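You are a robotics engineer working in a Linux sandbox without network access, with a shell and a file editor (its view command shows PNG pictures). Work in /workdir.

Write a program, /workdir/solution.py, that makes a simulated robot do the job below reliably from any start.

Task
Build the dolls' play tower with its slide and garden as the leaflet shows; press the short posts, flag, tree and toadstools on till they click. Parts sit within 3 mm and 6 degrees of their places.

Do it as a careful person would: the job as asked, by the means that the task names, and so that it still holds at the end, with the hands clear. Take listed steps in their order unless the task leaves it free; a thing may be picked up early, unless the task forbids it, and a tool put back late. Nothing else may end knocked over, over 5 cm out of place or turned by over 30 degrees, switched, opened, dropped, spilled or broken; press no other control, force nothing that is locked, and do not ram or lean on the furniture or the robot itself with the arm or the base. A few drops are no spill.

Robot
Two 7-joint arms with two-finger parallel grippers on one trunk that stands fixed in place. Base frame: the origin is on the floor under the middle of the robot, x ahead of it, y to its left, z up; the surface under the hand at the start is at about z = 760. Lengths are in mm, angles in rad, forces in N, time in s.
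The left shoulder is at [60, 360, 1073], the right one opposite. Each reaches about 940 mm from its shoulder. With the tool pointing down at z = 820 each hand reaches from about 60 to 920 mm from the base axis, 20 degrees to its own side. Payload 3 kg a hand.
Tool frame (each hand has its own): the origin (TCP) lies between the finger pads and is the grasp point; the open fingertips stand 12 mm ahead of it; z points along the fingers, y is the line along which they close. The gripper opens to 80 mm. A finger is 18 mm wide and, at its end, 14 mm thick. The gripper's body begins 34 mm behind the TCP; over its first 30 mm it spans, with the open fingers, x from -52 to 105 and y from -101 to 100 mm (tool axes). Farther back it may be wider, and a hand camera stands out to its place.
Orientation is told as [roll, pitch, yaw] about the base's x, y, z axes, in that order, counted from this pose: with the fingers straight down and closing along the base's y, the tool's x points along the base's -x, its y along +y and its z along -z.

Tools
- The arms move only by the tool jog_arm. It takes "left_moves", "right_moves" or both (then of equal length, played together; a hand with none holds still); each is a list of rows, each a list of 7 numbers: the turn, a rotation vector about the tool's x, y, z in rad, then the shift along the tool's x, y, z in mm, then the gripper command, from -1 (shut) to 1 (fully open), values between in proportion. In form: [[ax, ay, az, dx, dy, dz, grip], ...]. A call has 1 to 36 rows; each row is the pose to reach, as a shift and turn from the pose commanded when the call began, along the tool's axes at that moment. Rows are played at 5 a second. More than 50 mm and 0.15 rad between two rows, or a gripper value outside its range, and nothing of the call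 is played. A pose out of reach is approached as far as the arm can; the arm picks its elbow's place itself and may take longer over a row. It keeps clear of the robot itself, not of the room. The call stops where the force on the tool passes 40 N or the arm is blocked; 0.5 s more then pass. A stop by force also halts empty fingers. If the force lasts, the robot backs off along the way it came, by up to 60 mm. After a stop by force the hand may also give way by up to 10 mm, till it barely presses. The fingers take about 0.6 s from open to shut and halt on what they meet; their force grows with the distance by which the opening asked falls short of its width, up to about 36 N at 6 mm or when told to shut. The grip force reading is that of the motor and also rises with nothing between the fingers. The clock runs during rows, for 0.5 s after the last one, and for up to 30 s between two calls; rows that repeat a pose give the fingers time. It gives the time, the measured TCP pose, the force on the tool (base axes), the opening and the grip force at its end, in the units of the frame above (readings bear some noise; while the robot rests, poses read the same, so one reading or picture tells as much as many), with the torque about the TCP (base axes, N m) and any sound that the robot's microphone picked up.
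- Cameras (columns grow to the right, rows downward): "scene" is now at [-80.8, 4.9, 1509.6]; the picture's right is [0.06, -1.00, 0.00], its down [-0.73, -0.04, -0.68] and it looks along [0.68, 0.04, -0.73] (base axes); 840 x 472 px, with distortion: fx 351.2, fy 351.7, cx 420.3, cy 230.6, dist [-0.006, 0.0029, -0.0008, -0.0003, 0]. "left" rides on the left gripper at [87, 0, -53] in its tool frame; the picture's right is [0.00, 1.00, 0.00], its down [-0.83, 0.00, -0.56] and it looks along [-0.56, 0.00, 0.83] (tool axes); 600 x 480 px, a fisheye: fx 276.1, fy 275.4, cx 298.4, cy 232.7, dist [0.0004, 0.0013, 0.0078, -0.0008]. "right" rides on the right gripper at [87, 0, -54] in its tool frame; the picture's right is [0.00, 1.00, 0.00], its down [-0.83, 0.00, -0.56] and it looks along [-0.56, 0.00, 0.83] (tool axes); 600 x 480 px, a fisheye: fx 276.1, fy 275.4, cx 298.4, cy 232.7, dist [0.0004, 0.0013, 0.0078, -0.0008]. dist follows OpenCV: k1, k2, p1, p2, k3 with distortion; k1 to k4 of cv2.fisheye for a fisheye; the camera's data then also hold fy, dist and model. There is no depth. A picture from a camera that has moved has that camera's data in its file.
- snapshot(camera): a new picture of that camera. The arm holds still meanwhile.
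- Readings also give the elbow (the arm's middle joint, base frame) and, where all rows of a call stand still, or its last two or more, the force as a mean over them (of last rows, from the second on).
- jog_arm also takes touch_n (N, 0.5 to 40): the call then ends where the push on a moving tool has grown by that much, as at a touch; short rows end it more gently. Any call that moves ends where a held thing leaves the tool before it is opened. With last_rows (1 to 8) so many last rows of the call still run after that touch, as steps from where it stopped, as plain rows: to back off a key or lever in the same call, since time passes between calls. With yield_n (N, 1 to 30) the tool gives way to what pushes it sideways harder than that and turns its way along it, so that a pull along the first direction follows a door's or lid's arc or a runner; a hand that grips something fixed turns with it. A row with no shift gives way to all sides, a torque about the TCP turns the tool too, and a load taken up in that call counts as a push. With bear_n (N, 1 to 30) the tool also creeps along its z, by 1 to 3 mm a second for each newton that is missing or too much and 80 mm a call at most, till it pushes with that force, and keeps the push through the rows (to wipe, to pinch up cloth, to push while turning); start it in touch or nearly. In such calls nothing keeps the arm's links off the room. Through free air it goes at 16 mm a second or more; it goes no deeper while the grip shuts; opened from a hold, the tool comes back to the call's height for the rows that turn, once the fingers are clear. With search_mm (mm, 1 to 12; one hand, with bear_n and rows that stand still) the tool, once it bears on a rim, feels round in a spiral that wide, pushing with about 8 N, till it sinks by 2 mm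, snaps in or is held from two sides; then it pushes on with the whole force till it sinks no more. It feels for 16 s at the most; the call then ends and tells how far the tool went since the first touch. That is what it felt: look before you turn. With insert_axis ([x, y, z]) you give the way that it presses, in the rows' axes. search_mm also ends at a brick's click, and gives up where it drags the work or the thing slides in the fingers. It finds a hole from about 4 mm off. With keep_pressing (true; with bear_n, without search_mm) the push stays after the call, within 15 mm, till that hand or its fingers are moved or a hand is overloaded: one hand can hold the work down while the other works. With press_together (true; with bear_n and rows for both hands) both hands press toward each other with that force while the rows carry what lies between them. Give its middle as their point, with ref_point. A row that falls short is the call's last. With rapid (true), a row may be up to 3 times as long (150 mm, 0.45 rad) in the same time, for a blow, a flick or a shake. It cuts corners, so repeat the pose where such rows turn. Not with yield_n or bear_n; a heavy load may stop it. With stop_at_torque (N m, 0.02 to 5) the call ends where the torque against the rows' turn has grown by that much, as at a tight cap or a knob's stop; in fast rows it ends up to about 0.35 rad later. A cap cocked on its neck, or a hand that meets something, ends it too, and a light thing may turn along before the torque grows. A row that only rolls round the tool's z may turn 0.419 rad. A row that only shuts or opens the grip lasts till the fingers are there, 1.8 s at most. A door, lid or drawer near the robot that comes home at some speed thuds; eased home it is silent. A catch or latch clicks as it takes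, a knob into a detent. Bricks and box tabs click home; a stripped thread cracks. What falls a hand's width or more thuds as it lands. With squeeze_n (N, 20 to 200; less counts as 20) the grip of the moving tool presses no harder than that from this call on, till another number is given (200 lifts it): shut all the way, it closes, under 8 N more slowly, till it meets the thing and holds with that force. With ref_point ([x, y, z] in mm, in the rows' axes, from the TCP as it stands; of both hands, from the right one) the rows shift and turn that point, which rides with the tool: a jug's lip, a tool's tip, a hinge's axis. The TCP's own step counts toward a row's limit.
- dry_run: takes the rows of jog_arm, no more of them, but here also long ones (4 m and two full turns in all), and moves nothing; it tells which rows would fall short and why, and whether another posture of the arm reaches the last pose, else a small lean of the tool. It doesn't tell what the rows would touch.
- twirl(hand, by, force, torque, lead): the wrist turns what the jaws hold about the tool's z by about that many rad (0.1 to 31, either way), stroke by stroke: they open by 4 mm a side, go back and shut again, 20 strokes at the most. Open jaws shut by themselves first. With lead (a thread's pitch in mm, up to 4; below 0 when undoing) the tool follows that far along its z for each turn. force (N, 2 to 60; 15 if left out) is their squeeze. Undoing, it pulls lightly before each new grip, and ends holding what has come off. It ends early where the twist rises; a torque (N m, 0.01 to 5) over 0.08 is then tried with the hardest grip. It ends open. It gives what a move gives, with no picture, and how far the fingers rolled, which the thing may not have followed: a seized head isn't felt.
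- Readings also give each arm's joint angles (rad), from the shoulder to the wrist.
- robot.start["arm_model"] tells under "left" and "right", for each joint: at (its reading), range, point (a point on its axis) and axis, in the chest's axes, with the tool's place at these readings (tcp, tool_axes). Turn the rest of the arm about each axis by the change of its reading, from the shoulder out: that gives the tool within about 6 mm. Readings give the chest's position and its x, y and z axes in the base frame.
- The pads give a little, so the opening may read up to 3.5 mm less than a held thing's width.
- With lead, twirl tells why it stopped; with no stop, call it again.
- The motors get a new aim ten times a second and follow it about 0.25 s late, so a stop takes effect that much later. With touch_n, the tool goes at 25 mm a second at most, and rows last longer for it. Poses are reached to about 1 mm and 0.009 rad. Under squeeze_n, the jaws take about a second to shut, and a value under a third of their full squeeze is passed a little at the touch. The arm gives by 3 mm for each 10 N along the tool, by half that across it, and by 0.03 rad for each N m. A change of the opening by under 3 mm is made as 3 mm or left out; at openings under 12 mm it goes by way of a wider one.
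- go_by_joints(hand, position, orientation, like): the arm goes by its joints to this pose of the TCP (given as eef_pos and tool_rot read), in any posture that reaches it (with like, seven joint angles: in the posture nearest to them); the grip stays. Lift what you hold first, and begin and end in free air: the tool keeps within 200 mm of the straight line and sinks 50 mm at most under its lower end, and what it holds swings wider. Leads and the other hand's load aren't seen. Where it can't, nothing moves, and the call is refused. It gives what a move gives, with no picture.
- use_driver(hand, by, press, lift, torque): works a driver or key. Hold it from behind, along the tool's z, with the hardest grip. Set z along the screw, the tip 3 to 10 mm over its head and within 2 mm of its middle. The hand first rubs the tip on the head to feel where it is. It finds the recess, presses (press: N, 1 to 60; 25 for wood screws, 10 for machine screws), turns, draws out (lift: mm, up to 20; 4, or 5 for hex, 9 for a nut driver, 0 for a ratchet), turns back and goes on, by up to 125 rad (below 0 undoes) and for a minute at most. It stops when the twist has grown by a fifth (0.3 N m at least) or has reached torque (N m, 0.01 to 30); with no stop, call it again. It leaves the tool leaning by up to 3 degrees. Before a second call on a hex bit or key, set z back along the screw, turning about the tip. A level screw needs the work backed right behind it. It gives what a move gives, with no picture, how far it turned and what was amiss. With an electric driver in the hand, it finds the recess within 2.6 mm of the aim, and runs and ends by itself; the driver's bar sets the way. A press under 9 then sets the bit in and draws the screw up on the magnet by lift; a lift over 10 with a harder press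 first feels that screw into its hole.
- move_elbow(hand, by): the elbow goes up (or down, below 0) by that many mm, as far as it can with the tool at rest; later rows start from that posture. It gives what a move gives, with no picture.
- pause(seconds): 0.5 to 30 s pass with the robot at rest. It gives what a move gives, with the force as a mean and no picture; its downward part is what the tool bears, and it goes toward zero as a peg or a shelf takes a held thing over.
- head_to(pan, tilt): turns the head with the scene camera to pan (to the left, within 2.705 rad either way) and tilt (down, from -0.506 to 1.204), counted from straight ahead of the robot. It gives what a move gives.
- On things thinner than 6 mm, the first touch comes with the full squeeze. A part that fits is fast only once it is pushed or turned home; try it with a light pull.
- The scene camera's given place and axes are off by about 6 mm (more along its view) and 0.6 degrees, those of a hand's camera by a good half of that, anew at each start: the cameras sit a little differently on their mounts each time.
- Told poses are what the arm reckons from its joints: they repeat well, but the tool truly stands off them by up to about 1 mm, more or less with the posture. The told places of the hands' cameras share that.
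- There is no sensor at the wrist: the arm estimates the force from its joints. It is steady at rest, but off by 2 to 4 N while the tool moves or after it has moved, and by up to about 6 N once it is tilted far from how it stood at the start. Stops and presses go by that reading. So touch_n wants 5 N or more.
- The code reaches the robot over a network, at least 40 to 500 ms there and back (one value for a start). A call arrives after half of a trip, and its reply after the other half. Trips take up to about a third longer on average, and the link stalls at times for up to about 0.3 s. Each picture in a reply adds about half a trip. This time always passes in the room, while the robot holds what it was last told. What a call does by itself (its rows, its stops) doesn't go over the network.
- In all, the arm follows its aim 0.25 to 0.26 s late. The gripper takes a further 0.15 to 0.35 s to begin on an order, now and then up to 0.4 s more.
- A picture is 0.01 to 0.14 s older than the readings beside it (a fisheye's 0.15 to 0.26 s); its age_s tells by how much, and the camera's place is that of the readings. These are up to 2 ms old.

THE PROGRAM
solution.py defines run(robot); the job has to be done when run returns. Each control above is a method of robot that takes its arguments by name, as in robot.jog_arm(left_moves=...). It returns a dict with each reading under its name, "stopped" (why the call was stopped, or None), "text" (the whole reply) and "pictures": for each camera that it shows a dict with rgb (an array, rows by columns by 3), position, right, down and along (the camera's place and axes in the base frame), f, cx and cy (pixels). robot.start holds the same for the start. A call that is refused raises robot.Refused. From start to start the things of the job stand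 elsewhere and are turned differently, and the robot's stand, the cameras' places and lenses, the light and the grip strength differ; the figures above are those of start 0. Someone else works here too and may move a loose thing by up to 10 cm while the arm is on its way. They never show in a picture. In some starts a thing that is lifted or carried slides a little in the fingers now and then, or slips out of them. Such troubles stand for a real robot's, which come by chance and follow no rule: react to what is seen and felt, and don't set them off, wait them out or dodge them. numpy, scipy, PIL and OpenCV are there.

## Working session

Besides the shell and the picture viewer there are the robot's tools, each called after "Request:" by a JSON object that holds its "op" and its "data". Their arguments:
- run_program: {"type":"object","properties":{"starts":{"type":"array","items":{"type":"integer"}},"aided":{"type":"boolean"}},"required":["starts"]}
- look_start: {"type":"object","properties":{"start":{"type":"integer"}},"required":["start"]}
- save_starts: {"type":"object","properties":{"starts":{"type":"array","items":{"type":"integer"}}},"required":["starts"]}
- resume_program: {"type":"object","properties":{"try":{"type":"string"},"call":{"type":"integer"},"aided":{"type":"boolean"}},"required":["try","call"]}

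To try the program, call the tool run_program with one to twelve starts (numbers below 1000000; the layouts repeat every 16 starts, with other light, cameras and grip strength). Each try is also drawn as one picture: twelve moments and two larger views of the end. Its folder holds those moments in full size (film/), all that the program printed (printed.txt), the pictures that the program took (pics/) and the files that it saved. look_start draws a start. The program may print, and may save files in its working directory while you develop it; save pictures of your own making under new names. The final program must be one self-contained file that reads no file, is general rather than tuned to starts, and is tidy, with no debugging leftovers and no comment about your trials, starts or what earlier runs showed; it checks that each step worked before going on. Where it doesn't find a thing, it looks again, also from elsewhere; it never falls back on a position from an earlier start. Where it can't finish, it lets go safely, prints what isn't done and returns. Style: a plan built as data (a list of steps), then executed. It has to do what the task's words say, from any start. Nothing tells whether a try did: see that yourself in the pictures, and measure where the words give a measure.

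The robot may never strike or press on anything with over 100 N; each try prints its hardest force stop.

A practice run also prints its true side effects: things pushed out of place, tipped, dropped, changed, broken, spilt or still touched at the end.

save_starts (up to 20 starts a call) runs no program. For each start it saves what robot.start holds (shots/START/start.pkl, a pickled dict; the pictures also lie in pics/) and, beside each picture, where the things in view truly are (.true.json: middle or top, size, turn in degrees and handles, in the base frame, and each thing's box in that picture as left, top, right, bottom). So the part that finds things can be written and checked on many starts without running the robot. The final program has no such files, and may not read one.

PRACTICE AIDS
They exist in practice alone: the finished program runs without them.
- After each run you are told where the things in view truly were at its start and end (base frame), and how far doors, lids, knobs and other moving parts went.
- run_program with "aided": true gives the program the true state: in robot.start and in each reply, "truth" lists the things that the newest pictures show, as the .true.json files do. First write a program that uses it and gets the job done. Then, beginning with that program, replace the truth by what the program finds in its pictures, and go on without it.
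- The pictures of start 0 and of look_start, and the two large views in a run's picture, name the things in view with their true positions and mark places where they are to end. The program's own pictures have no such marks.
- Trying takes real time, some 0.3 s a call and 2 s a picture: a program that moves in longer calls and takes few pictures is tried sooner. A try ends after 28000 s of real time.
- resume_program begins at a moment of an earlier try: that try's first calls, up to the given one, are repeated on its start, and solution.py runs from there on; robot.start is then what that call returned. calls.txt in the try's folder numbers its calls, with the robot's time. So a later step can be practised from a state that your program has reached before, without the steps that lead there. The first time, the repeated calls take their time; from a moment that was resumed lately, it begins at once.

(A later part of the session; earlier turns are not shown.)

```bash
cd /workdir; cat src/d_arm.py
```

```text
# ---------------------------------------------------------------------------
# The arms
# ---------------------------------------------------------------------------

FULL_OPENING = 80.0
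WRIST_BACK, WRIST_OFFSET = 207.0, 88.0
UPPER_ARM, FOREARM = 326.6, 392.8
SHORTEST_STRETCH, LONGEST_STRETCH = 220.0, 708.0
SPIN_RANGE = (-201 * DEG, 112 * DEG)
LEAST_BEND = 45 * DEG         # between the fingers and the line from the shoulder to the wrist
GREATEST_SWIVEL = 28 * DEG    # of the elbow from its highest place
WOUND = 2.3                   # a first joint beyond this has swung round behind the upper arm and is near its limit
NEUTRAL_HAND, NEUTRAL_JOINTS = (580, 400), [0.0, 0.0, 0.0, 2.0, 0.0, 1.1, 0.0]
PARKED_HAND, PARKED_FOREARM = (380, 520), (170, 400)      # ahead and to the arm's own side
ARM_GAP = 270.0               # from the wrist to the other arm's parked forearm
GIVE = 0.55                   # mm for each newton
GUARD = 9.0                   # the force at which a move near things ends
TOUCHED, OVERLOADED, LEFT_THE_TOOL = "changed by as much as was asked", "passed its limit", "left the tool"


@cache
def hand_boxes(opening):
    """The hand as (lowest corner, highest corner) of boxes in the tool's frame, each mirrored in y; pads first."""
    inner = opening / 2
    return np.array([
        [(-9, inner, -7), (9, inner + 14, 12)],
        [(-10, inner + 1, -15), (10, inner + 19, -7)],
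        [(-11, inner + 3, -34), (11, inner + 26, -15)],
        [(-22, -103, -75), (22, 103, -34)],
        [(-32, -103, -112), (32, 103, -75)],
        [(-53, -17, -85), (-20, 17, -44)],
        [(75, -15, -88), (112, 15, -46)],
        [(20, -15, -105), (100, 15, -80)],
        [(-46, -90, -160), (46, 90, -112)],
        [(-48, -48, -270), (48, 48, -160)],
    ], np.float32)


# The dark pads as they show with the fingers wide open.
OPEN_PADS = [Shape([box((-9.3, 9.9), (side * 40.55, side * 49.1), (-5.5, 8.5))]) for side in (1, -1)]


def hand_in_view(opening):
    """The fingers and the palm, which hide a part of each picture."""
    pieces = [box(*corners.T) for corners in hand_boxes(opening)[:4]]
    return Shape(pieces + [piece * [1, -1, 1] for piece in pieces[:3]], 200)


class Trouble(Exception):
    """A move or a check that did not work."""


class Changed(Trouble):
    """Something is no longer where it was."""


class Arm:
    """One arm with its gripper and camera: what it can reach, and the calls that move it."""

    def __init__(self, robot, name):
        self.robot, self.name = robot, name
        self.side = 1 if name == "left" else -1
        self.shoulder = np.add(robot.start["chest position"], robot.start["arm_model"][name]["point"][1])
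        self.clicks = 0
        self._read(robot.start)
        self.opening = FULL_OPENING
        self.camera = inverse(self.pose) @ told_pose(robot.start["pictures"][name])
        self.mount = np.eye(4)
        self.white_balance = white_balance(robot.start["pictures"][name])
        self.failures = []        # the tool's poses at which something did not work

    def _read(self, reply):
        self.reply = reply
        self.pose = shift(*reply[f"{self.name}_eef_pos"])
        self.pose[:3, :3] = Rotation.from_euler("xyz", reply[f"{self.name}_tool_rot"]).as_matrix() @ FINGERS_DOWN[:3, :3]
        self.width = reply[f"{self.name}_width"]
        self.force = np.array(reply[f"{self.name}_ft_force"], float)
        self.elbow = np.array(reply[f"{self.name}_elbow"], float)
        self.wound = abs(reply[f"{self.name}_joint angles"][0]) > WOUND
        self.clicks += any(sound in str(reply.get("heard")) for sound in ("snap", "click"))
        if reply.get("heard"):
            trace("heard", reply["heard"])

    def _inward(self, position, axis):
        """The direction across the tool's axis in which the wrist joins the forearm."""
        toward = self.shoulder - position + WRIST_BACK * axis
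        return unit(toward - axis * (toward @ axis))

    def wrist(self, pose):
        position, axis = pose[:3, 3], pose[:3, 2]
        return position - WRIST_BACK * axis + WRIST_OFFSET * self._inward(position, axis)

    def stretch(self, pose):
        return float(np.linalg.norm(self.wrist(pose) - self.shoulder))

    def spin(self, pose):
        """About the angle of the last joint, counted alike for both arms."""
        inward = self._inward(pose[:3, 3], pose[:3, 2])
        middle = sum(SPIN_RANGE) / 2
        return wrap(self.side * math.atan2(inward @ pose[:3, 1], inward @ pose[:3, 0]) - middle) + middle

    def posed(self, position, axis, spin):
        """The tool's pose with this position, direction and angle of the last joint."""
        inward = self._inward(position, axis)
        pose = shift(*position)
        pose[:3, :3] = np.column_stack([inward, np.cross(axis, inward), axis])
        return pose @ turn(z=-self.side * spin)

    def gap_to_other(self, pose):
        x, y, _ = apply(pose, -UP * WRIST_BACK)
        return math.dist((x, -self.side * y), PARKED_FOREARM)

    def reaches(self, pose, leeway=0.0):
        """Whether the pose is within the arm's limits, widened by so many mm or degrees."""
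        return (SHORTEST_STRETCH - leeway < self.stretch(pose) < LONGEST_STRETCH + leeway
                and SPIN_RANGE[0] - leeway * DEG < self.spin(pose) < SPIN_RANGE[1] + leeway * DEG
                and pose[:3, 2] @ unit(apply(pose, -UP * WRIST_BACK) - self.shoulder) < math.cos(LEAST_BEND - leeway * DEG)
                and self.gap_to_other(pose) > ARM_GAP - leeway)

    def drawn_in(self, pose):
        """The pose, moved level toward the shoulder or away from it as far as is needed to reach it."""
        offset = self.wrist(pose) - self.shoulder
        least, most = (math.sqrt(max(span ** 2 - offset[2] ** 2, 0)) for span in (SHORTEST_STRETCH + 100, LONGEST_STRETCH - 2))
        return shift(*unit(offset[:2]) * np.clip(np.linalg.norm(offset[:2]), least, most) - offset[:2]) @ pose

    def forearm(self, pose):
        """Points along the forearm, from the wrist on, with the elbow up."""
        wrist = self.wrist(pose)
        span = np.linalg.norm(self.shoulder - wrist)
        along = (self.shoulder - wrist) / span
        cosine = min((FOREARM ** 2 + span ** 2 - UPPER_ARM ** 2) / (2 * FOREARM * span), 1)
        direction = cosine * along + 0.5 * math.sqrt(1 - cosine ** 2) * unit(UP - along * along[2])
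        return wrist + np.outer([0, 70, 140, 210], direction)

    def between(self, start, goal, share):
        """The pose a share of the way from start to goal that keeps the last joint in its range."""
        spins = self.spin(start), self.spin(goal)
        if angle_between(start, goal) < 0.3 and abs(spins[1] - spins[0]) < math.pi:
            return blend(start, goal, share)
        position, axis, spin = (a + (b - a) * share for a, b in ((start[:3, 3], goal[:3, 3]), (start[:3, 2], goal[:3, 2]), spins))
        return self.posed(position, unit(axis), spin)

    def through(self, waypoints, step, angle=0.14):
        """Poses through the waypoints, with the first of them, no farther apart than step and angle."""
        poses = waypoints[:1]
        for start, goal in zip(waypoints, waypoints[1:]):
            count, leg = math.ceil(max(distance(start, goal) / step, 1)), None
            while not leg or max(map(angle_between, leg, leg[1:])) > angle:
                leg = [self.between(start, goal, share) for share in np.linspace(0, 1, count + 1)]
                count += 1 + count // 8
            if distance(start, goal) > 0.01 or angle_between(start, goal) > 1e-4:
                poses += leg[1:]
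        return poses

    def outlook(self, target, distance_off, spin, tilt):
        """The tool's pose from which the camera looks at the target, as nearly as the arm reaches."""
        toward = target - self.shoulder
        pose = turn(z=math.atan2(toward[1], toward[0]) + self.side * spin) @ turn(y=tilt) @ FINGERS_DOWN
        pose[:3, 3] = target - apply(pose @ self.camera, UP * distance_off)
        return self.drawn_in(pose)

    def _rows(self, poses):
        steps = [inverse(self.pose) @ pose for pose in poses]
        return [[*map(float, rotation_vector(step)), *map(float, step[:3, 3]), self.opening / 40 - 1] for step in steps]

    def _order(self, control, **arguments):
        try:
            self._read(control(**arguments))
        except self.robot.Refused as refusal:
            raise Trouble(f"refused: {refusal}") from refusal

    def play(self, poses, **options):
        """Plays the poses as rows. Gives the reason if the arm stopped on the way."""
        for first in range(0, len(poses), 36):
            if first:
                self.expect(poses[first - 1])
            self._order(self.robot.jog_arm, **{f"{self.name}_moves": self._rows(poses[first:first + 36])}, **options)
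            if self.reply["stopped"]:
                return self.reply["stopped"]
        return None

    def raise_elbow(self):
        """Brings an elbow that has sunk to one side up again, where the reach and the room are reckoned for it."""
        along = unit(self.wrist(self.pose) - self.shoulder)
        out, up = (unit(way - along * (way @ along)) for way in (self.elbow - self.shoulder, UP))
        if out @ up < math.cos(GREATEST_SWIVEL):
            e0, p0 = self.elbow, self.pose; q0 = self.reply[f"{self.name}_joint angles"]  # dev
            self._order(self.robot.move_elbow, hand=self.name, by=300)
            trace("elbow", self.name, round(math.acos(out @ up) / DEG), e0.round(), self.elbow.round(), round(distance(p0, self.pose), 1), np.array(q0), np.array(self.reply[f"{self.name}_joint angles"]))

    def unwind(self, pose):
        """Goes to a pose in free air by the joints, into the posture that the reach is reckoned for."""
        orientation = Rotation.from_matrix((pose @ FINGERS_DOWN)[:3, :3]).as_euler("xyz")
        q0, p0 = self.reply[f"{self.name}_joint angles"], self.pose  # dev
        self._order(self.robot.go_by_joints, hand=self.name, position=pose[:3, 3].tolist(), orientation=orientation.tolist(),
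                    like=NEUTRAL_JOINTS)
        trace("unwound", self.name, np.array(q0), np.array(self.reply[f"{self.name}_joint angles"]), round(distance(p0, pose), 1), round(distance(self.pose, pose), 1), self.reply["stopped"])

    def path(self, waypoints, step):
        """Rows through the waypoints, easing round each."""
        poses = []
        for start, goal in zip([self.pose] + waypoints, waypoints):
            leg = self.through([start, goal], step)[1:]
            poses += leg + leg[-1:]
        return poses + waypoints[-1:]

    def expect(self, goal):
        if distance(self.pose, goal) > 10 or angle_between(self.pose, goal) > 0.07:
            trace("short", distance(self.pose, goal), angle_between(self.pose, goal), self.reply["text"][-300:])
            raise Trouble("the arm fell short")

    def move(self, waypoints, step):
        stopped = self.play(self.path(waypoints, step))
        if stopped:
            raise Trouble(stopped)
        self.expect(waypoints[-1])

    def touch(self, poses, force):
        """Plays the poses till the force has grown by so much. Tells whether it has."""
        stopped = self.play(poses, touch_n=force)
        if stopped and TOUCHED not in stopped and OVERLOADED not in stopped:
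            raise Trouble(stopped)
        return bool(stopped)

    def ease(self, waypoints, step=20.0):
        """Moves near things, and gives up if something resists twice in the same place."""
        poses, touched = self.path(waypoints, step), []
        while self.touch(poses, GUARD) and distance(self.pose, waypoints[-1]) > 2:
            trace("touched", round(distance(waypoints[-1], self.pose), 1), self.force)
            if len(touched) > 2 or any(distance(place, self.pose) < 2 for place in touched):
                raise Trouble("the hand met something")
            touched.append(self.pose)
            poses = poses[min(range(len(poses)), key=lambda k: distance(poses[k], self.pose)):]
        self.expect(waypoints[-1])

    def push(self, way, force):
        """Goes slowly along a vector till the force has grown by so much. Tells whether it has."""
        return self.touch(self.path([shift(*way) @ self.pose], 1.0), force)

    def press(self, force):
        """Presses down from a touch, a little toward the shoulder, since the arm gives way outward under load."""
        inward = unit((self.shoulder - self.pose[:3, 3]) * [1, 1, 0])
        missing = max(force - max(self.force[2], 0), 5)
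        start, way = self.pose, (0.15 * inward - UP) * (GIVE * missing + 3)
        if not self.push(way, missing):
            # Rows count from the pose that was asked, which now lies beyond the one that the hand has.
            self.play([shift(*(self.pose - start)[:3, 3] - way) @ self.pose])

    def grip(self, opening):
        self.opening = float(np.clip(opening, 0, FULL_OPENING))
        self.play([self.pose] * 2)

    def look(self):
        view = View(self.robot.snapshot(camera=self.name)["pictures"][self.name], self)
        self.pose = view.tool = view.told @ inverse(self.camera)
        view.hand = hand_in_view(self.width)
        return view
```

```bash
cd /workdir; cp old/clean_068.py solution.py; cat src/f_planner.py
```

```text
# ---------------------------------------------------------------------------
# Choosing grips and ways
# ---------------------------------------------------------------------------

# The least gap that each of the hand's boxes keeps from other things.
BOX_GAPS = np.array([1.5, 2, 2, 3, 4, 4, 5, 5, 6, 8], np.float32)
# By how much those gaps may be cut where there is no other way.
SQUEEZE = 1.3
FOREARM_RADIUS = 70.0
GREATEST_LEAN = 74 * DEG
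TILTS = [0] + [sign * tilt for tilt in [*range(8, 57, 8), *range(60, 73, 4), 80, 90, *range(100, 175, 8)] for sign in (1, -1)] + [180]
# How far back along its fingers the hand stops to look before it takes a part and after it has let go.
STAND_OFF = shift(z=-45)
# How far a part rises plumb once it is free of what held it.
LIFT = 14.0
# By how much a part may lean more or less than planned when it is let go.
TOPPLE_MARGIN = 7 * DEG
# The cost from which a move is awkward, and that from which it is not made.
AWKWARD_COST, WORST_COST = 35.0, 60.0


def box_gaps(boxes, points):
    """The distance from each box, mirrored in y, to the nearest of the points."""
    points = points[(points[:, 2] < 45) & (np.abs(points[:, :2]) < 145).all(1)]
    x, y, z = points[:, 0], np.abs(points[:, 1]), points[:, 2]
    squares = sum(np.maximum(np.maximum(boxes[:, 0, k, None] - along, along - boxes[:, 1, k, None]), 0) ** 2
                  for k, along in enumerate((x, y, z)))
    return np.sqrt(squares.min(1, initial=900))


def in_frame(pose, points):
    return (points - pose[:3, 3].astype(np.float32)) @ pose[:3, :3].astype(np.float32)


def taper(points):
    """By how much more than 2 mm the points between the pads are wider with either edge of the pads than without it."""
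    return max(np.ptp(points[:, 1]) - min(np.ptp(points[side * points[:, 0] < 5, 1]) for side in (1, -1)) - 2, 0)


@cache
def swept_boxes(opening, closing=0.0):
    """The hand's boxes with all the room that they pass through on the way in, and as each finger closes by so much."""
    boxes = hand_boxes(opening).copy()
    boxes[:, 0, 2] = -400
    boxes[:3, 0, 1] -= closing
    return boxes


@cache
def hand_corners(opening):
    corners = np.array([box(*corners.T) for corners in hand_boxes(opening)])
    return np.concatenate([corners, corners * [1, -1, 1]], axis=1)


@dataclass(eq=False)
class Grip:
    pinch: Pinch
    frame: np.ndarray         # at the pinch, with y from pad to pad, in the part's frame
    tool: np.ndarray          # in the part's frame
    opening: float
    cost: float


@cache
def grips(kind):
    """The ways in which the hand fits round a kind of part, simplest first."""
    found = []
    for pinch in kind.pinches:
        for yaw in pinch.yaws:
            for tilt in [tilt for tilt in TILTS if pinch.tilts[0] <= abs(tilt) <= pinch.tilts[1]]:
                for rank, back in enumerate(pinch.backs):
                    frame = shift(*pinch.point) @ turn(z=yaw * DEG)
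                    tool = frame @ turn(y=tilt * DEG) @ FINGERS_DOWN @ shift(-pinch.corner * np.sign(tilt), 0, -back)
                    cost = pinch.cost + 0.6 * rank + min((tilt / 25) ** 2, 2 + abs(tilt) / 20)
                    grip = Grip(pinch, frame, tool, max(pinch.width + 11, 15.0), cost)
                    points = in_frame(tool, kind.solid.surface.astype(np.float32))
                    if (box_gaps(swept_boxes(grip.opening), points).min() > 1
                            and box_gaps(hand_boxes(pinch.width + 1)[1:], points).min() > 0.5):
                        found.append(grip)
    return sorted(found, key=lambda grip: grip.cost)


def presses(kind):
    """The ways in which the fingertips can stand just over a kind of part to press on it."""
    height, opening = kind.head
    pinch = Pinch((0, 0, height), opening)
    frames = [shift(z=height + 5) @ turn(z=yaw) for yaw in (0, math.pi)]
    return [Grip(pinch, frame, frame @ turn(y=tilt * DEG) @ FINGERS_DOWN @ shift(z=-12), opening, (tilt / 8) ** 2)
            for frame in frames for tilt in TILTS[:7]]


@dataclass
class Reach:
    """One hand's way to hold a part where it lies, or where it is to lie."""
    arm: Arm
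    grip: Grip
    part: np.ndarray
    tool: np.ndarray
    cost: float


@dataclass
class Move:
    """A part's way from where it lies to its seat, or to where it is set aside."""
    part: Thing
    take: Reach
    put: Reach
    cost: float
    travel: float             # how deep the part goes into what takes it
    step: Step = None


class Planner:
    """Judges poses and ways of the hands among the things on the table, leaving out those that are handled."""

    def __init__(self, table, *handled, ahead=()):
        self.table = table
        self.points = table.obstacles(handled, ahead)
        self.crops, self.known = {}, {}

    def near(self, pose):
        """The obstacles and the clutter that a hand at about this pose could touch."""
        cell = tuple((pose[:3, 3] / 20).round())
        if cell not in self.crops:
            middle = np.array(cell) * 20
            self.crops[cell] = [points[(np.linalg.norm(points[:, :2] - middle[:2], axis=1) < 300) & (points[:, 2] > middle[2] - 90)]
                                for points in (self.points, self.table.clutter)]
        return self.crops[cell]

    def room(self, arm, pose, opening, swept=False):
        """By how much the hand and forearm stay clear of the kit and the surface, and of the clutter."""
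        boxes = swept_boxes(opening, 4.0) if swept else hand_boxes(opening)
        corners = apply(pose, hand_corners(opening))
        above = (corners[..., 2] - self.table.floor(corners)).min(1) - BOX_GAPS
        if above.min() < -SQUEEZE:
            return float(above.min()), 0.0
        forearm = arm.forearm(pose).astype(np.float32)
        rooms = []
        for points in self.near(pose):
            high = points[points[:, 2] > forearm[:, 2].min() - FOREARM_RADIUS - 25]
            to_forearm = np.linalg.norm(high[:, None] - forearm, axis=2).min(initial=forearm[:, 2].min() - self.table.height - 30)
            rooms.append(min((box_gaps(boxes, in_frame(pose, points)) - BOX_GAPS).min(), to_forearm - FOREARM_RADIUS))
        return float(min(rooms[0], above[2:].min(), above[:2].min() if above[:2].min() < 0 else math.inf)), float(rooms[1])

    def overhang(self, pose, opening):
        """How far the hand stands out low over the part of the table where other things are."""
        corners = apply(pose, hand_corners(opening)).reshape(-1, 3)
        lowness = np.clip((self.table.height + 270 - corners[:, 2]) / 120, 0, 1)
        return float(max((self.table.beyond_work(corners) * lowness).max(), 0))

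    def strain(self, arm, pose, opening, lift, bound):
        """How awkward a pose is from which the hand rises straight by lift; infinite if that is over bound."""
        raised = shift(z=lift) @ pose
        if not all(map(arm.reaches, (pose, raised, pose @ STAND_OFF))):
            return math.inf
        spin = arm.spin(pose)
        cost = ((max(abs(arm.stretch(raised) - 490) - 160, 0) / 40) ** 2 + 0.05 * abs(spin)
                + 3 * max(1 - min(spin - SPIN_RANGE[0], SPIN_RANGE[1] - spin) / 0.4, 0) ** 2
                + (max(self.overhang(pose, opening) - 20, 0) / 45) ** 2 + (max(-pose[2, 0] - 0.55, 0) / 0.07) ** 2
                + (max(ARM_GAP + 70 - arm.gap_to_other(pose), 0) / 35) ** 2
                + sum(3.0 for bad in arm.failures if distance(pose, bad) < 15 and angle_between(pose, bad) < 0.2))
        for at in (pose, raised):
            if cost >= bound:
                return math.inf
            room, to_clutter = self.room(arm, at, opening, swept=True)
            if room < -SQUEEZE:
                return math.inf
            cost += 0.5 * (max(7 - room, 0) / 4) ** 2 + 12 * max(-room, 0) + (max(12 - to_clutter, 0) / 4) ** 2
        return cost if cost < bound else math.inf

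    def reach(self, arm, grip, kind, pose, lift, bound=WORST_COST, taking=False):
        """The least awkward way to hold a part at a pose with this grip, or None."""
        key = arm, grip, pose.tobytes(), lift
        best, tried = self.known.get(key, (None, 0.0))
        if not best and tried < bound:
            tried, cant = bound, grip.pinch.cant * DEG * taking
            if not kind.folds and lean(pose) > 0.1:
                pose = pose @ turn(z=math.atan2(pose[2, 1], pose[2, 0]))
            for askew in (0, cant, -cant) if cant else (0,):
                for alike in [alike for alike in kind.turns if (pose @ alike @ grip.tool)[2, 2] < -math.cos(GREATEST_LEAN)]:
                    tool, extra = pose @ alike @ grip.tool @ turn(x=askew), 3.0 * (askew != 0)
                    cost = extra + self.strain(arm, tool, grip.opening, lift, (best.cost if best else bound) - extra)
                    if cost < math.inf:
                        best = Reach(arm, grip, pose @ alike, tool, cost)
            self.known[key] = best, tried
        return best if best and best.cost < bound else None

    def transfer(self, arms, part, target, travel, bound):
        """The best move under a bound of cost that brings a part to a pose in one grip, or None."""
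        best, lift = None, self.table.depth(part) + LIFT
        for grip in grips(part.kind):
            for arm in arms:
                take = self.reach(arm, grip, part.kind, part.pose, lift, bound - grip.cost, taking=True)
                put = take and self.reach(arm, grip, part.kind, target, travel + LIFT, bound - grip.cost - take.cost)
                if put:
                    best = Move(part, take, put, grip.cost + take.cost + put.cost, travel)
                    bound = best.cost
        return best

    def lay_outs(self, arms, part):
        """Yields moves that lay a part on the bare table, first those after which it rests most nearly upright."""
        kind, options = part.kind, {}
        for grip in grips(kind):
            for arm in arms:
                take = self.reach(arm, grip, kind, part.pose, self.table.depth(part) + LIFT, taking=True)
                for tilt in np.arange(-32, 66, 4) * DEG if take else []:
                    attitude = turn(y=-tilt) @ FINGERS_DOWN @ inverse(grip.tool)
                    options.setdefault(tuple(attitude[2, :3].round(2)), []).append((take, attitude))
        ranked = []
        for alike in options.values():
            leans = [lean(kind.toppled(turn(y=off) @ alike[0][1])) for off in (-TOPPLE_MARGIN, TOPPLE_MARGIN)]
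            fall = abs(lean(alike[0][1]) - max(leans))
            ranked += [(take.cost + take.grip.cost + 12 * max(leans) + 6 * fall, take, attitude) for take, attitude in alike]
        for merit, take, attitude in sorted(ranked, key=lambda option: option[0]):
            arm, grip, moves = take.arm, take.grip, []
            for cost, spot in self.table.free_spots(part)[:4]:
                for yaw in np.arange(8) * math.pi / 4:
                    pose = shift(*spot) @ turn(z=yaw) @ kind.grounded(attitude)
                    strain = self.strain(arm, pose @ grip.tool, grip.opening, LIFT, 12)
                    if strain < math.inf:
                        moves.append(Move(part, take, Reach(arm, grip, pose, pose @ grip.tool, strain), merit + cost + strain, 0.0))
            yield from sorted(moves, key=lambda move: move.cost)[:4]

    def grab(self, arms, part):
        """A way to get any portion of a part between the pads, so that it is drawn into line as they shut, or None."""
        points = apply(part.pose, part.kind.solid.surface).astype(np.float32)
        low, high, centre = points.min(0), points.max(0), points.mean(0)
        step, options = max(part.kind.solid.radius / 5, 7), []
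        levels = {max(low[2] + 2, high[2] - depth) for depth in (36, 20, 8)}
        for yaw, tilt, level in product(np.arange(0, 360, 15) * DEG, np.array([-26, 0, 18, 32, 44]) * DEG, levels):
            attitude = turn(z=yaw) @ turn(y=-tilt) @ FINGERS_DOWN
            height = level - apply(attitude, hand_corners(0)[0])[:, 2].min()
            for x, y in product(*(np.arange(low[k] - 28, high[k] + 29, step) for k in (0, 1))):
                tool = shift(x, y, height) @ attitude
                local = in_frame(tool, points)
                across = local[(np.abs(local[:, 0]) < 9) & (np.abs(local[:, 2] - 2.5) < 9.5)]
                for opening in (30.0, 55.0, FULL_OPENING):
                    between = across[np.abs(across[:, 1]) < opening / 2]
                    if (len(between) > 15 and (np.ptp(between[:, :2], axis=0) > (10, 3)).all()
                            and box_gaps(swept_boxes(opening), local).min() > 2.5):
                        middle = between.mean(0)
                        cost = (np.ptp(between[:, 1]) / 8 + abs(middle[0]) / 2 + abs(middle[1]) / 6 + max(middle[2] - 4, 0) / 2
                                + np.linalg.norm(apply(tool, middle) - centre) / 15 + 3 * taper(between))
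                        options.append((cost, tool, opening))
                        break
        best, bound = None, 40.0
        for (cost, tool, opening), arm in product(sorted(options, key=lambda option: option[0]), arms):
            strain = self.strain(arm, tool, opening, LIFT, bound - cost) if cost < bound else math.inf
            if strain < math.inf and all(self.room(arm, tool, shut)[0] > 0 for shut in range(0, int(opening), 20)):
                held = inverse(part.pose) @ tool
                best, bound = Reach(arm, Grip(None, held, held, opening, cost), part.pose, tool, strain), cost + strain
        return best

    @cached_property
    def tree(self):
        return cKDTree(np.vstack([self.points, self.table.clutter]))

    def least_room(self, arm, poses, opening, load):
        """The least room along the poses for the hand and for its load, given as points in the tool's frame."""
        least = math.inf
        for pose in poses:
            least = min(least, *self.room(arm, pose, opening))
            if load is not None:
                points = apply(pose, load)
                least = min(least, self.tree.query(points, distance_upper_bound=30)[0].min() - 2,
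                            (points[:, 2] - self.table.floor(points)).min())
        return least

    def way_up(self, arm, pose, height, opening, load=None):
        """Waypoints from a pose up to a height, plumb or back along the fingers."""
        rise = max(height - pose[2, 3], 0)
        ways = []
        for direction in (UP, -pose[:3, 2])[::1 if load is not None else -1]:
            poses = [shift(*direction * part / direction[2]) @ pose for part in np.linspace(0, rise, int(rise / 12) + 2)]
            way = [within for within in poses if arm.reaches(within)][-1:] + [arm.drawn_in(poses[-1])] * (not arm.reaches(poses[-1]))
            room = self.least_room(arm, arm.through([pose] + way, 12)[1:], opening, load) - 50 * (not arm.reaches(way[-1]))
            ways.append((room, way))
            if room > 3:
                break
        return max(ways, key=lambda pair: pair[0])[1]

    def way_out(self, arm, pose, rise, opening, load=None):
        """Waypoints from a pose up by rise or more, to where there is room all round."""
        for height in pose[2, 3] + rise + np.arange(0, 76, 15):
            way = self.way_up(arm, pose, height, opening, load)
            if self.least_room(arm, way[-1:], opening, load) > 10:
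                break
        return way

    def route(self, arm, goal, opening, load=None):
        """Waypoints up from where the hand is, across and down to the goal."""
        lowest = max(arm.pose[2, 3], goal[2, 3])
        for height in np.arange(lowest, max(lowest + 1, self.table.height + 480), 20):
            up, down = (self.way_up(arm, end, height, opening, load) for end in (arm.pose, goal))
            corners = [up[-1], arm.drawn_in(up[-1]), arm.drawn_in(down[-1]), down[-1]]
            across = arm.through(corners, 25)
            overhangs = [self.overhang(pose, opening) for pose in across]
            if (max(overhangs) < max(overhangs[0], overhangs[-1], 25) + 10 and all(map(arm.reaches, across[1:]))
                    and all(self.least_room(arm, [pose], opening, load) > 16 for pose in across)):
                return up + corners[1:3] + down[::-1] + [goal]
        raise Trouble("there is no free way for the hand")
```

```bash
cd /workdir; cat src/h_hands.py
```

```text
# ---------------------------------------------------------------------------
# Taking a part and setting it down
# ---------------------------------------------------------------------------

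# How far a part may sit from its pose in the hand: as taken, after it has rolled, sunk or swung, and with the fingers open.
AS_TAKEN = (1, 0.7, 0.8, 0.01, 0.012, 0.03)
ROLLED = (1, 0.7, 0.8, 0.01, 0.012, 0.3)
SUNK = (1.5, 0.7, 8, 0.01, 0.02, 0.03)
SWUNG = (3, 0.7, 6, 0.02, 0.25, 0.05)
CLINGING = (5, 5, 3, 0.03, 0.03, 0.03)
ROLLS = [(0, 0, 0, 0, 0, angle) for angle in (0.2, -0.2)]
SWINGS = [(0, 0, z, 0, angle, 0) for z in (0, -10) for angle in (0, 0.35, -0.35, 0.7, -0.7)]
# How far the plate, and the parts that take another, may show from their poses.
PLATE_SEEN = (4, 4, 0.5, 0.002, 0.002, 0.03)
HOST_SEEN = (1.5, 1.5, 0.5, 0.004, 0.004, 0.02)
# How far a part that can roll may show from its seat, and the turn from which it is out of place there.
SWIVELLED = (3, 3, 3, 0.02, 0.02, 0.3)
ASKEW = 6 * DEG
# Places to try round a seat: toward the camera, where it judges worst, and across.
PECKS = [(0, 0, 0)] + [(sign * x, sign * y, 0) for x, y in ((1.8, 0), (0.9, 1.4), (0.9, -1.4), (3.6, 0), (0, 2.8), (2.7, 1.4),
                                                            (2.7, -1.4), (1.8, 2.8), (1.8, -2.8)) for sign in (1, -1)]
IN_SEAT = 3.5
# A hand that turns by so much while it feels for the way in has sunk on one side of the part only.
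TIPPED = 0.045
CLICK_FORCES = (18, 27, 33)
STRIP_FORCE = 34
# After so many setbacks in one grip, a part is just laid down.
HOPELESS = 4
CLOSE_VIEWS = [(75, 0, 170), (0, 0, 170), (-85, 5, 170), (-170, 5, 170)]


@dataclass
class Hold:
    """A part between the fingers."""
    arm: Arm
    part: Thing
    grip: Grip
    inside: np.ndarray        # the part's pose in the tool's frame
    taken: np.ndarray         # that pose when it was taken, or when it was last seen to have slid
    setbacks: int = 0
    clings: bool = False      # whether it has come along with the open fingers

    @property
    def pose(self):
        return self.arm.pose @ self.inside

    @property
    def width(self):
        return self.grip.pinch.width

    @property
    def load(self):
        return apply(self.inside, self.part.kind.solid.surface[::3])

    @property
    def firm(self):
        """Whether the fingers still stand as far apart as the part is wide."""
        return self.arm.width > max(self.width - 4, 0.5 * self.width)

    def tool_for(self, seat, height):
        """The tool's pose at which the part stands at a height over a seat."""
        return shift(z=height) @ aligned(self.part.kind, seat, self.pose) @ inverse(self.inside)


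class Handler(Surveyor):
    """Picks and places parts under the eye of the hand's camera."""

    aim = None                # the reach that a hand is on its way to

    def approach(self, part, reach):
        """Brings the open hand to a part, measuring on the way where it lies."""
        table, arm, self.aim = self.table, reach.arm, reach
        part.pose = reach.part
        relative = inverse(part.pose) @ reach.tool
        self.call_up(arm)
        arm.opening = reach.grip.opening
        ready = reach.tool @ STAND_OFF
        way = Planner(table).way_out(arm, ready, 60, arm.opening)
        self.travel(arm, way.pop())
        views = [self.look(arm)]
        table.review(views[-1], table.things)
        arm.ease(way + [part.pose @ relative @ STAND_OFF])
        views.append(self.look(arm))
        table.review(views[-1], [part])
        pose, result = table.fitted(views, part.kind, part.pose, (3, 3, 0.6, 0.003, 0.003, 0.1), (6, 3, 2), part)
        trace("part", result.values.round(2), round(result.share, 2), round(result.filled, 2), round(result.matched))
        if result.good:
            part.pose = aligned(part.kind, pose, reach.part)
        elif result.filled < 0.35 or len(part.missed_from) < 2:
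            part.miss(views[-1])
            part.lost = True
            raise Trouble(f"the {part.kind.name} does not show clearly")
        part.missed_from.clear()
        tool = part.pose @ relative
        arm.ease([tool @ shift(z=-36), tool], 8)

    def pick(self, part, take):
        arm, grip = take.arm, take.grip
        self.approach(part, take)
        arm.grip(0)
        if abs(arm.width + 0.5 - grip.pinch.width) > min(3.5, 0.6 * grip.pinch.width):
            raise Trouble(f"the fingers shut to {arm.width:.1f} mm")
        x, _, z = apply(inverse(arm.pose) @ part.pose, grip.pinch.point) - apply(inverse(grip.tool), grip.pinch.point)
        inside = shift(x, 0, z) @ inverse(grip.tool)
        self.hold, part.clicked, part.laid_out = Hold(arm, part, grip, inside, inside), False, False

    def snatch(self, part, take):
        """Takes a part by whatever comes between the pads, which serves only to lay it down elsewhere."""
        arm = take.arm
        self.approach(part, take)
        arm.grip(0)
        if arm.width < 1.5:
            raise Trouble("the fingers shut on nothing")
        inside = inverse(arm.pose) @ part.pose
        self.hold = Hold(arm, part, replace(take.grip, pinch=Pinch((0, 0, 0), arm.width + 0.5)), inside, inside, HOPELESS)

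    def lift(self):
        hold = self.hold
        hold.part.pose = hold.pose
        hold.arm.ease([shift(z=self.table.depth(hold.part) + LIFT) @ hold.arm.pose], 8)

    def inspect_hold(self, view):
        """Measures how the part sits between the fingers."""
        hold, kind = self.hold, self.hold.part.kind
        to_camera = inverse(view.pose) @ view.tool
        sights = self.table.sights([view], kind, view.tool @ hold.inside, hold.part)

        def inside(values):
            return hold.taken @ hold.grip.frame @ nudge(values) @ inverse(hold.grip.frame)

        def fitted(sigmas, reaches, start=None):
            return fit(sights, lambda values: [to_camera @ inside(values)] * len(sights), sigmas, reaches, start, 0.6)

        result = firm = fitted(ROLLED if kind.rolls else AS_TAKEN, (6, 3, 2))
        for start in ROLLS * kind.rolls:
            other = fitted(ROLLED, (14, 6, 3, 2), start)
            if other.against(result.values) > 16 + 2 * result.against(other.values):
                result = other
        for sigmas, start in [(SUNK, None)] + [(SWUNG, start) for start in SWINGS]:
            if start is None or not result.sure and not (kind.pale and result.good):
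                other = fitted(sigmas, (30, 14, 6, 3, 2), start)
                if (other.against(result.values) > 8 + 2 * result.against(other.values)
                        and other.share > max(result.share - 0.03, min(2 * firm.share, 0.55)) and other.filled > result.filled - 0.1):
                    result = other
        trace("hold", *[f"{r.values[:3].round(1)} {(r.values[3:] / DEG).round(1)} {r.share:.2f} {r.filled:.2f} {r.matched:.0f}" for r in [firm] + [result] * (result is not firm)], "SLID" * (result is not firm))
        if not hold.firm or result.share < 0.28:
            raise Trouble("the part is not seen between the fingers")
        hold.inside = inside(result.values)
        if result is not firm:
            hold.taken = hold.inside
        hold.part.pose = hold.pose

    def measure_plate(self, views):
        """Brings the plate's pose up to date. Gives the shift by which the views show it off that level pose."""
        table = self.table
        table.review(views[-1], [table.plate])
        pose, result = table.fitted(views, PLATE, table.plate.pose, PLATE_SEEN, (10, 5, 3, 2))
        trace("plate", result.values[:3], result.values[3:] / DEG, round(result.share, 2), round(result.matched))
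        if not result.good and result.sought > 80 and table.plate.miss(views[-1]):
            raise Changed("the plate is not where it was")
        if not result.good or result.sought < 80:
            return np.eye(4)
        table.move_plate(pose)
        return pose @ inverse(table.plate.pose)

    def find_seat(self, views, step):
        """Where the part has to go, as the plate and the parts that take it show in the views."""
        table = self.table
        seat = self.measure_plate(views) @ table.seat(step)
        sights, poses = [], []
        for host in table.parts:
            if host.step and host.kind is step.host:
                found = table.sights(views, host.kind, host.pose, host)
                sights += found
                poses += [inverse(table.seat(step)) @ host.pose] * len(found)
        if not sights:
            return seat

        def poses_at(values):
            return [inverse(sight[0].pose) @ seat @ nudge(values) @ pose for sight, pose in zip(sights, poses)]

        result = fit(sights, poses_at, HOST_SEEN, (10, 6, 3, 2))
        trace("host", result.values[:3], result.values[3:] / DEG, round(result.share, 2), round(result.matched))
        return seat @ nudge(result.values)

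    def carry(self, move):
        """Brings the held part to just over its goal, measuring both on the way. Gives the goal's pose."""
        hold, step, self.aim = self.hold, move.step, move.put
        arm, travel = hold.arm, move.travel
        ready = shift(z=travel + LIFT) @ move.put.tool
        way = Planner(self.table, hold.part).way_out(arm, ready, 35, hold.width, hold.load)
        self.travel(arm, way[-1])
        views, goal = [], move.put.part
        for height in (None, travel + LIFT, travel + 4):
            if height:
                arm.ease([hold.tool_for(goal, height)], 12)
            views = views[-1:] + [self.look(arm)]
            self.inspect_hold(views[-1])
            if not height:
                self.table.review(views[-1], self.others())
            if step:
                goal = self.find_seat(views, step)
            trace("off", (hold.pose - goal)[:3, 3], round(offset_between(hold.part.kind, goal, hold.pose)[1] / DEG, 1))
            tool = hold.tool_for(goal, 0)
            if not arm.reaches(tool, 5) or Planner(self.table, hold.part).room(arm, tool, hold.grip.opening)[0] < -2:
                raise Trouble("the hand has no room with the part as it sits in the fingers")
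        return goal

    def line_up(self, seat, height):
        """Brings the held part exactly over a seat, coming down to it each time so that the joints rest alike."""
        hold = self.hold
        for _ in range(3):
            goal = hold.tool_for(seat, height)
            if np.linalg.norm((hold.pose - seat)[:2, 3]) < 0.35 and angle_between(goal, hold.arm.pose) < 0.007:
                break
            hold.arm.move([shift(z=5) @ goal, goal], 10)
        trace("lined", (hold.pose - seat)[:3, 3], round(angle_between(goal, hold.arm.pose) / DEG, 1))

    def sink(self, seat):
        """Lowers the held part till it touches. Gives its height over the seat."""
        hold = self.hold
        hold.arm.push(-UP * (max((hold.pose - seat)[2, 3], 0) + 6), 6)
        trace("sunk", (hold.pose - seat)[:3, 3], hold.arm.force)
        return (hold.pose - seat)[2, 3]

    def feel(self, seat, radius):
        """Lets the held part, which is in touch, feel round for its way in. Gives its height over the seat."""
        arm = self.hold.arm
        before = arm.pose
        arm.play([before] * 2, bear_n=10, search_mm=radius, insert_axis=[float(v) for v in -before[2, :3]])
        trace("search", radius, (self.hold.pose - seat)[:3, 3], arm.reply["stopped"])
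        if angle_between(before, arm.pose) > TIPPED:
            raise Trouble("the part has tipped over a rim")
        return self.sink(seat)

    def insert(self, seat, travel):
        """Lets the held part down into its seat; where it meets a rim, tries round about and then feels for it."""
        arm, lowest, highest = self.hold.arm, math.inf, travel
        across = turn(z=heading(arm.pose))
        for peck in PECKS:
            self.line_up(shift(*apply(across, peck)) @ seat, travel + 4)
            height = self.sink(seat)
            highest = max(highest, height)
            home = IN_SEAT + min(highest - travel, 4)
            if home < height < lowest - 0.4:
                lowest = height
                arm.press(12)
                height = self.sink(seat)
                if home < height < highest - 1.2:
                    height = self.feel(seat, 2)
            if height < home:
                return
        self.line_up(seat, travel + 4)
        if self.sink(seat) > home and self.feel(seat, 5) > home:
            raise Trouble("the part does not go in")

    def click(self, arm, heard_before):
        """Presses harder and harder till a click is heard. Tells whether one was."""
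        for force in CLICK_FORCES:
            if arm.clicks == heard_before:
                z0 = arm.pose[2, 3]  # dev
                arm.press(force)
                trace("pressed", force, round(arm.pose[2, 3] - z0, 1), arm.force)
        return arm.clicks > heard_before

    def centre(self, step):
        """Shifts the seated part, and with it the loose posts under it, to stand plumb over its place on the plate."""
        arm, error = self.hold.arm, (self.table.seat(step) - self.hold.pose)[:3, 3] * [1, 1, 0]
        if np.linalg.norm(error) > 1:
            arm.push(error * min(2.5 / np.linalg.norm(error), 1), 6)
            trace("centred", error, (self.table.seat(step) - self.hold.pose)[:3, 3])

    def release(self):
        """Opens the fingers and draws them back. Gives a view from there.

        A part that comes along is gripped again, and the next time the open fingers first push down to strip it off.
        """
        hold, self.hold = self.hold, None
        arm, part = hold.arm, hold.part
        arm.grip(hold.grip.opening)
        if hold.clings and arm.push(-UP * 6, 6):
            arm.press(STRIP_FORCE)
            trace("stripped", arm.force, (hold.pose - part.pose)[:3, 3])
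        arm.ease([arm.pose @ STAND_OFF])
        view = self.look(arm)
        _, stayed = self.table.fitted([view], part.kind, part.pose, SEATED, without=part)
        _, came = self.table.fitted([view], part.kind, hold.pose, CLINGING, (24, 12, 6, 3, 2), part)
        trace("released", *[f"{r.share:.2f} {r.filled:.2f} {r.matched:.0f}" for r in (stayed, came)])
        if (came.good and came.score > stayed.score or came.filled > stayed.filled + 0.3) and not part.clicked:
            arm.grip(0)
            if hold.firm:
                self.hold, hold.clings = hold, True
                hold.setbacks += HOPELESS // 2
                raise Changed(f"the {part.kind.name} clings to a finger")
            arm.grip(hold.grip.opening)
        return view

    def place(self, move):
        hold, step = self.hold, move.step
        arm, part = hold.arm, hold.part
        goal, heard_before = self.carry(move), arm.clicks
        if move.travel:
            self.insert(goal, move.travel)
        else:
            self.sink(goal)
        if step and step.clicks:
            part.clicked = self.click(arm, heard_before)
        elif step:
            arm.press(9)
        if step and step.sways:
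            self.centre(step)
        part.pose, part.doubt = aligned(part.kind, goal, hold.pose), 2.0
        view = self.release()
        if step:
            self.check_seat(part, step, arm, [view, self.look_across(arm, part)])
        elif lean(goal) > 0.01:
            part.pose, part.lost, part.laid_out = self.table.settled(part.kind, part.pose), True, True
        else:
            self.table.review(view, [part])

    def verdicts(self, views, placed):
        """Measures the (part, step) pairs that should be in their seats. Tells for each part in view whether it is."""
        table, found = self.table, {}
        offset = self.measure_plate(views)
        for part, step in placed:
            seat = aligned(part.kind, table.seat(step), part.pose)
            # In the roof's shade a railing's bars pass for one another, so it is sought only close to its seat.
            reaches = (4, 2) if part.kind is RAILING and table.roofed else (14, 8, 4, 2)
            _, result = table.fitted(views, part.kind, offset @ seat, SEATED, reaches, part)
            trace("placed", step.name, result.values[:3], result.values[3:] / DEG, round(result.share, 2), round(result.filled, 2), round(result.matched), "plate", table.plate.pose[:3, 3])
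            shows = result.good or result.filled > 0.6 and (part.clicked or part.kind.pale and result.faint)
            if result.sought > 60:
                pose = table.perched(views, part, offset @ seat, varied(part.kind, seat, result.values))
                found[part] = table.sits(replace(part, pose=pose, lost=not shows), step)
        return found

    def check_seat(self, part, step, arm, views):
        """Makes sure that a part sits in its seat: by these views, or else by more from all round."""
        table = self.table
        part.pose = aligned(part.kind, table.seat(step), part.pose)
        first = self.verdicts(views, [(part, step)]).get(part)
        if not first:
            views = self.look_round(arm, part.middle, CLOSE_VIEWS)
            if not self.verdicts(views, [(part, step)]).get(part, first is None):
                pose, result = table.fitted(views, part.kind, part.pose, ANYHOW, (16, 8, 4, 2), part)
                part.step, part.pose, part.lost = None, table.perched(views, part, part.pose, pose), not result.good
                raise Trouble(f"the {part.kind.name} does not sit in its place")
        part.pose = aligned(part.kind, table.seat(step), part.pose)
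        if part.kind.rolls:
            fits = [table.fitted([view], part.kind, part.pose, SWIVELLED, (14, 8, 4, 2, 2), part)[1] for view in views]
            trace("twist", [(round(r.values[5] / DEG, 1), round(r.share, 2)) for r in fits])
            part.askew = abs(np.mean([result.values[5] for result in fits if result.sure] or [0])) > ASKEW

    def look_across(self, arm, part):
        """A view of a part that the hand has just left, from a quarter turn round."""
        spin = arm.spin(arm.pose) / DEG
        return self.look_round(arm, part.middle, [(spin - math.copysign(85, spin + 45), 5, 170)])[0]

    def press_home(self, part, step):
        """Presses with the fingertips on a part that stands in its seat but has not clicked."""
        planner = Planner(self.table, part)
        reaches = [planner.reach(arm, grip, part.kind, part.pose, LIFT) for arm in self.arms for grip in presses(part.kind)]
        reach = min(filter(None, reaches), key=lambda reach: reach.cost + reach.grip.cost, default=None)
        if not reach:
            raise Trouble(f"no hand can press on the {part.kind.name}")
        arm, heard_before = reach.arm, reach.arm.clicks
        self.approach(part, reach)
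        arm.push(-UP * 14, 6)
        part.clicked = self.click(arm, heard_before)
        arm.ease([arm.pose @ STAND_OFF])
        self.check_seat(part, step, arm, [self.look(arm), self.look_across(arm, part)])

    def lay_down(self):
        """Lays the held part on a bare piece of the table, leaning the hand where that helps to right it or to pry it off."""
        hold, table = self.hold, self.table
        arm, part = hold.arm, hold.part
        planner, held = Planner(table, part), np.vstack([hold.load, *hand_corners(hold.width)])
        options = []
        for tilt in np.arange(45 if hold.clings else -30, 61, 15) * DEG:
            attitude = turn(y=-tilt) @ FINGERS_DOWN
            lowest = apply(attitude, held)[:, 2].min()
            fall = apply(attitude, hold.load)[:, 2].min() - lowest
            merit = 8 * lean(part.kind.toppled(attitude @ hold.inside)) + fall / 4 + abs(tilt)
            for (cost, spot), yaw in product(table.free_spots(part)[:5], np.arange(8) * math.pi / 4):
                pose = turn(z=yaw) @ attitude
                pose[:3, 3] = spot - [*apply(pose @ hold.inside, part.kind.solid.middle)[:2], lowest - 5]
                options.append((merit + cost + planner.strain(arm, pose, hold.grip.opening, 50, math.inf), pose))
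        cost, pose = min(options, key=lambda option: option[0], default=(math.inf, None))
        if cost < math.inf:
            self.travel(arm, shift(z=50) @ pose)
        arm.touch(arm.path([shift(z=table.height - 10 - apply(arm.pose, held)[:, 2].min()) @ arm.pose], 2.0), 6)
        part.pose, part.lost, part.laid_out = hold.pose, True, False
        self.release()
        part.pose = table.settled(part.kind, part.pose)

    def recover(self, trouble):
        """Brings the hand that was at work into a safe state and sees what has become of the things near it."""
        hold, aim, self.aim = self.hold, self.aim, None
        if aim and not isinstance(trouble, Changed) and LEFT_THE_TOOL not in str(trouble):
            aim.arm.failures.append(aim.tool)
            if hold:
                hold.setbacks += 1
        if hold:
            hold.arm.grip(0)
            if hold.firm:
                self.lift()
                return
            self.hold, part = None, hold.part
            part.pose, part.lost = shift(z=self.table.height - hold.pose[2, 3]) @ hold.pose, True
        if aim:
            arm = aim.arm
            arm.grip(aim.grip.opening)
            if min(Planner(self.table).room(arm, arm.pose, arm.opening)) < 12:
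                arm.ease([arm.pose @ STAND_OFF])
            self.table.review(self.look(arm), self.others())
```

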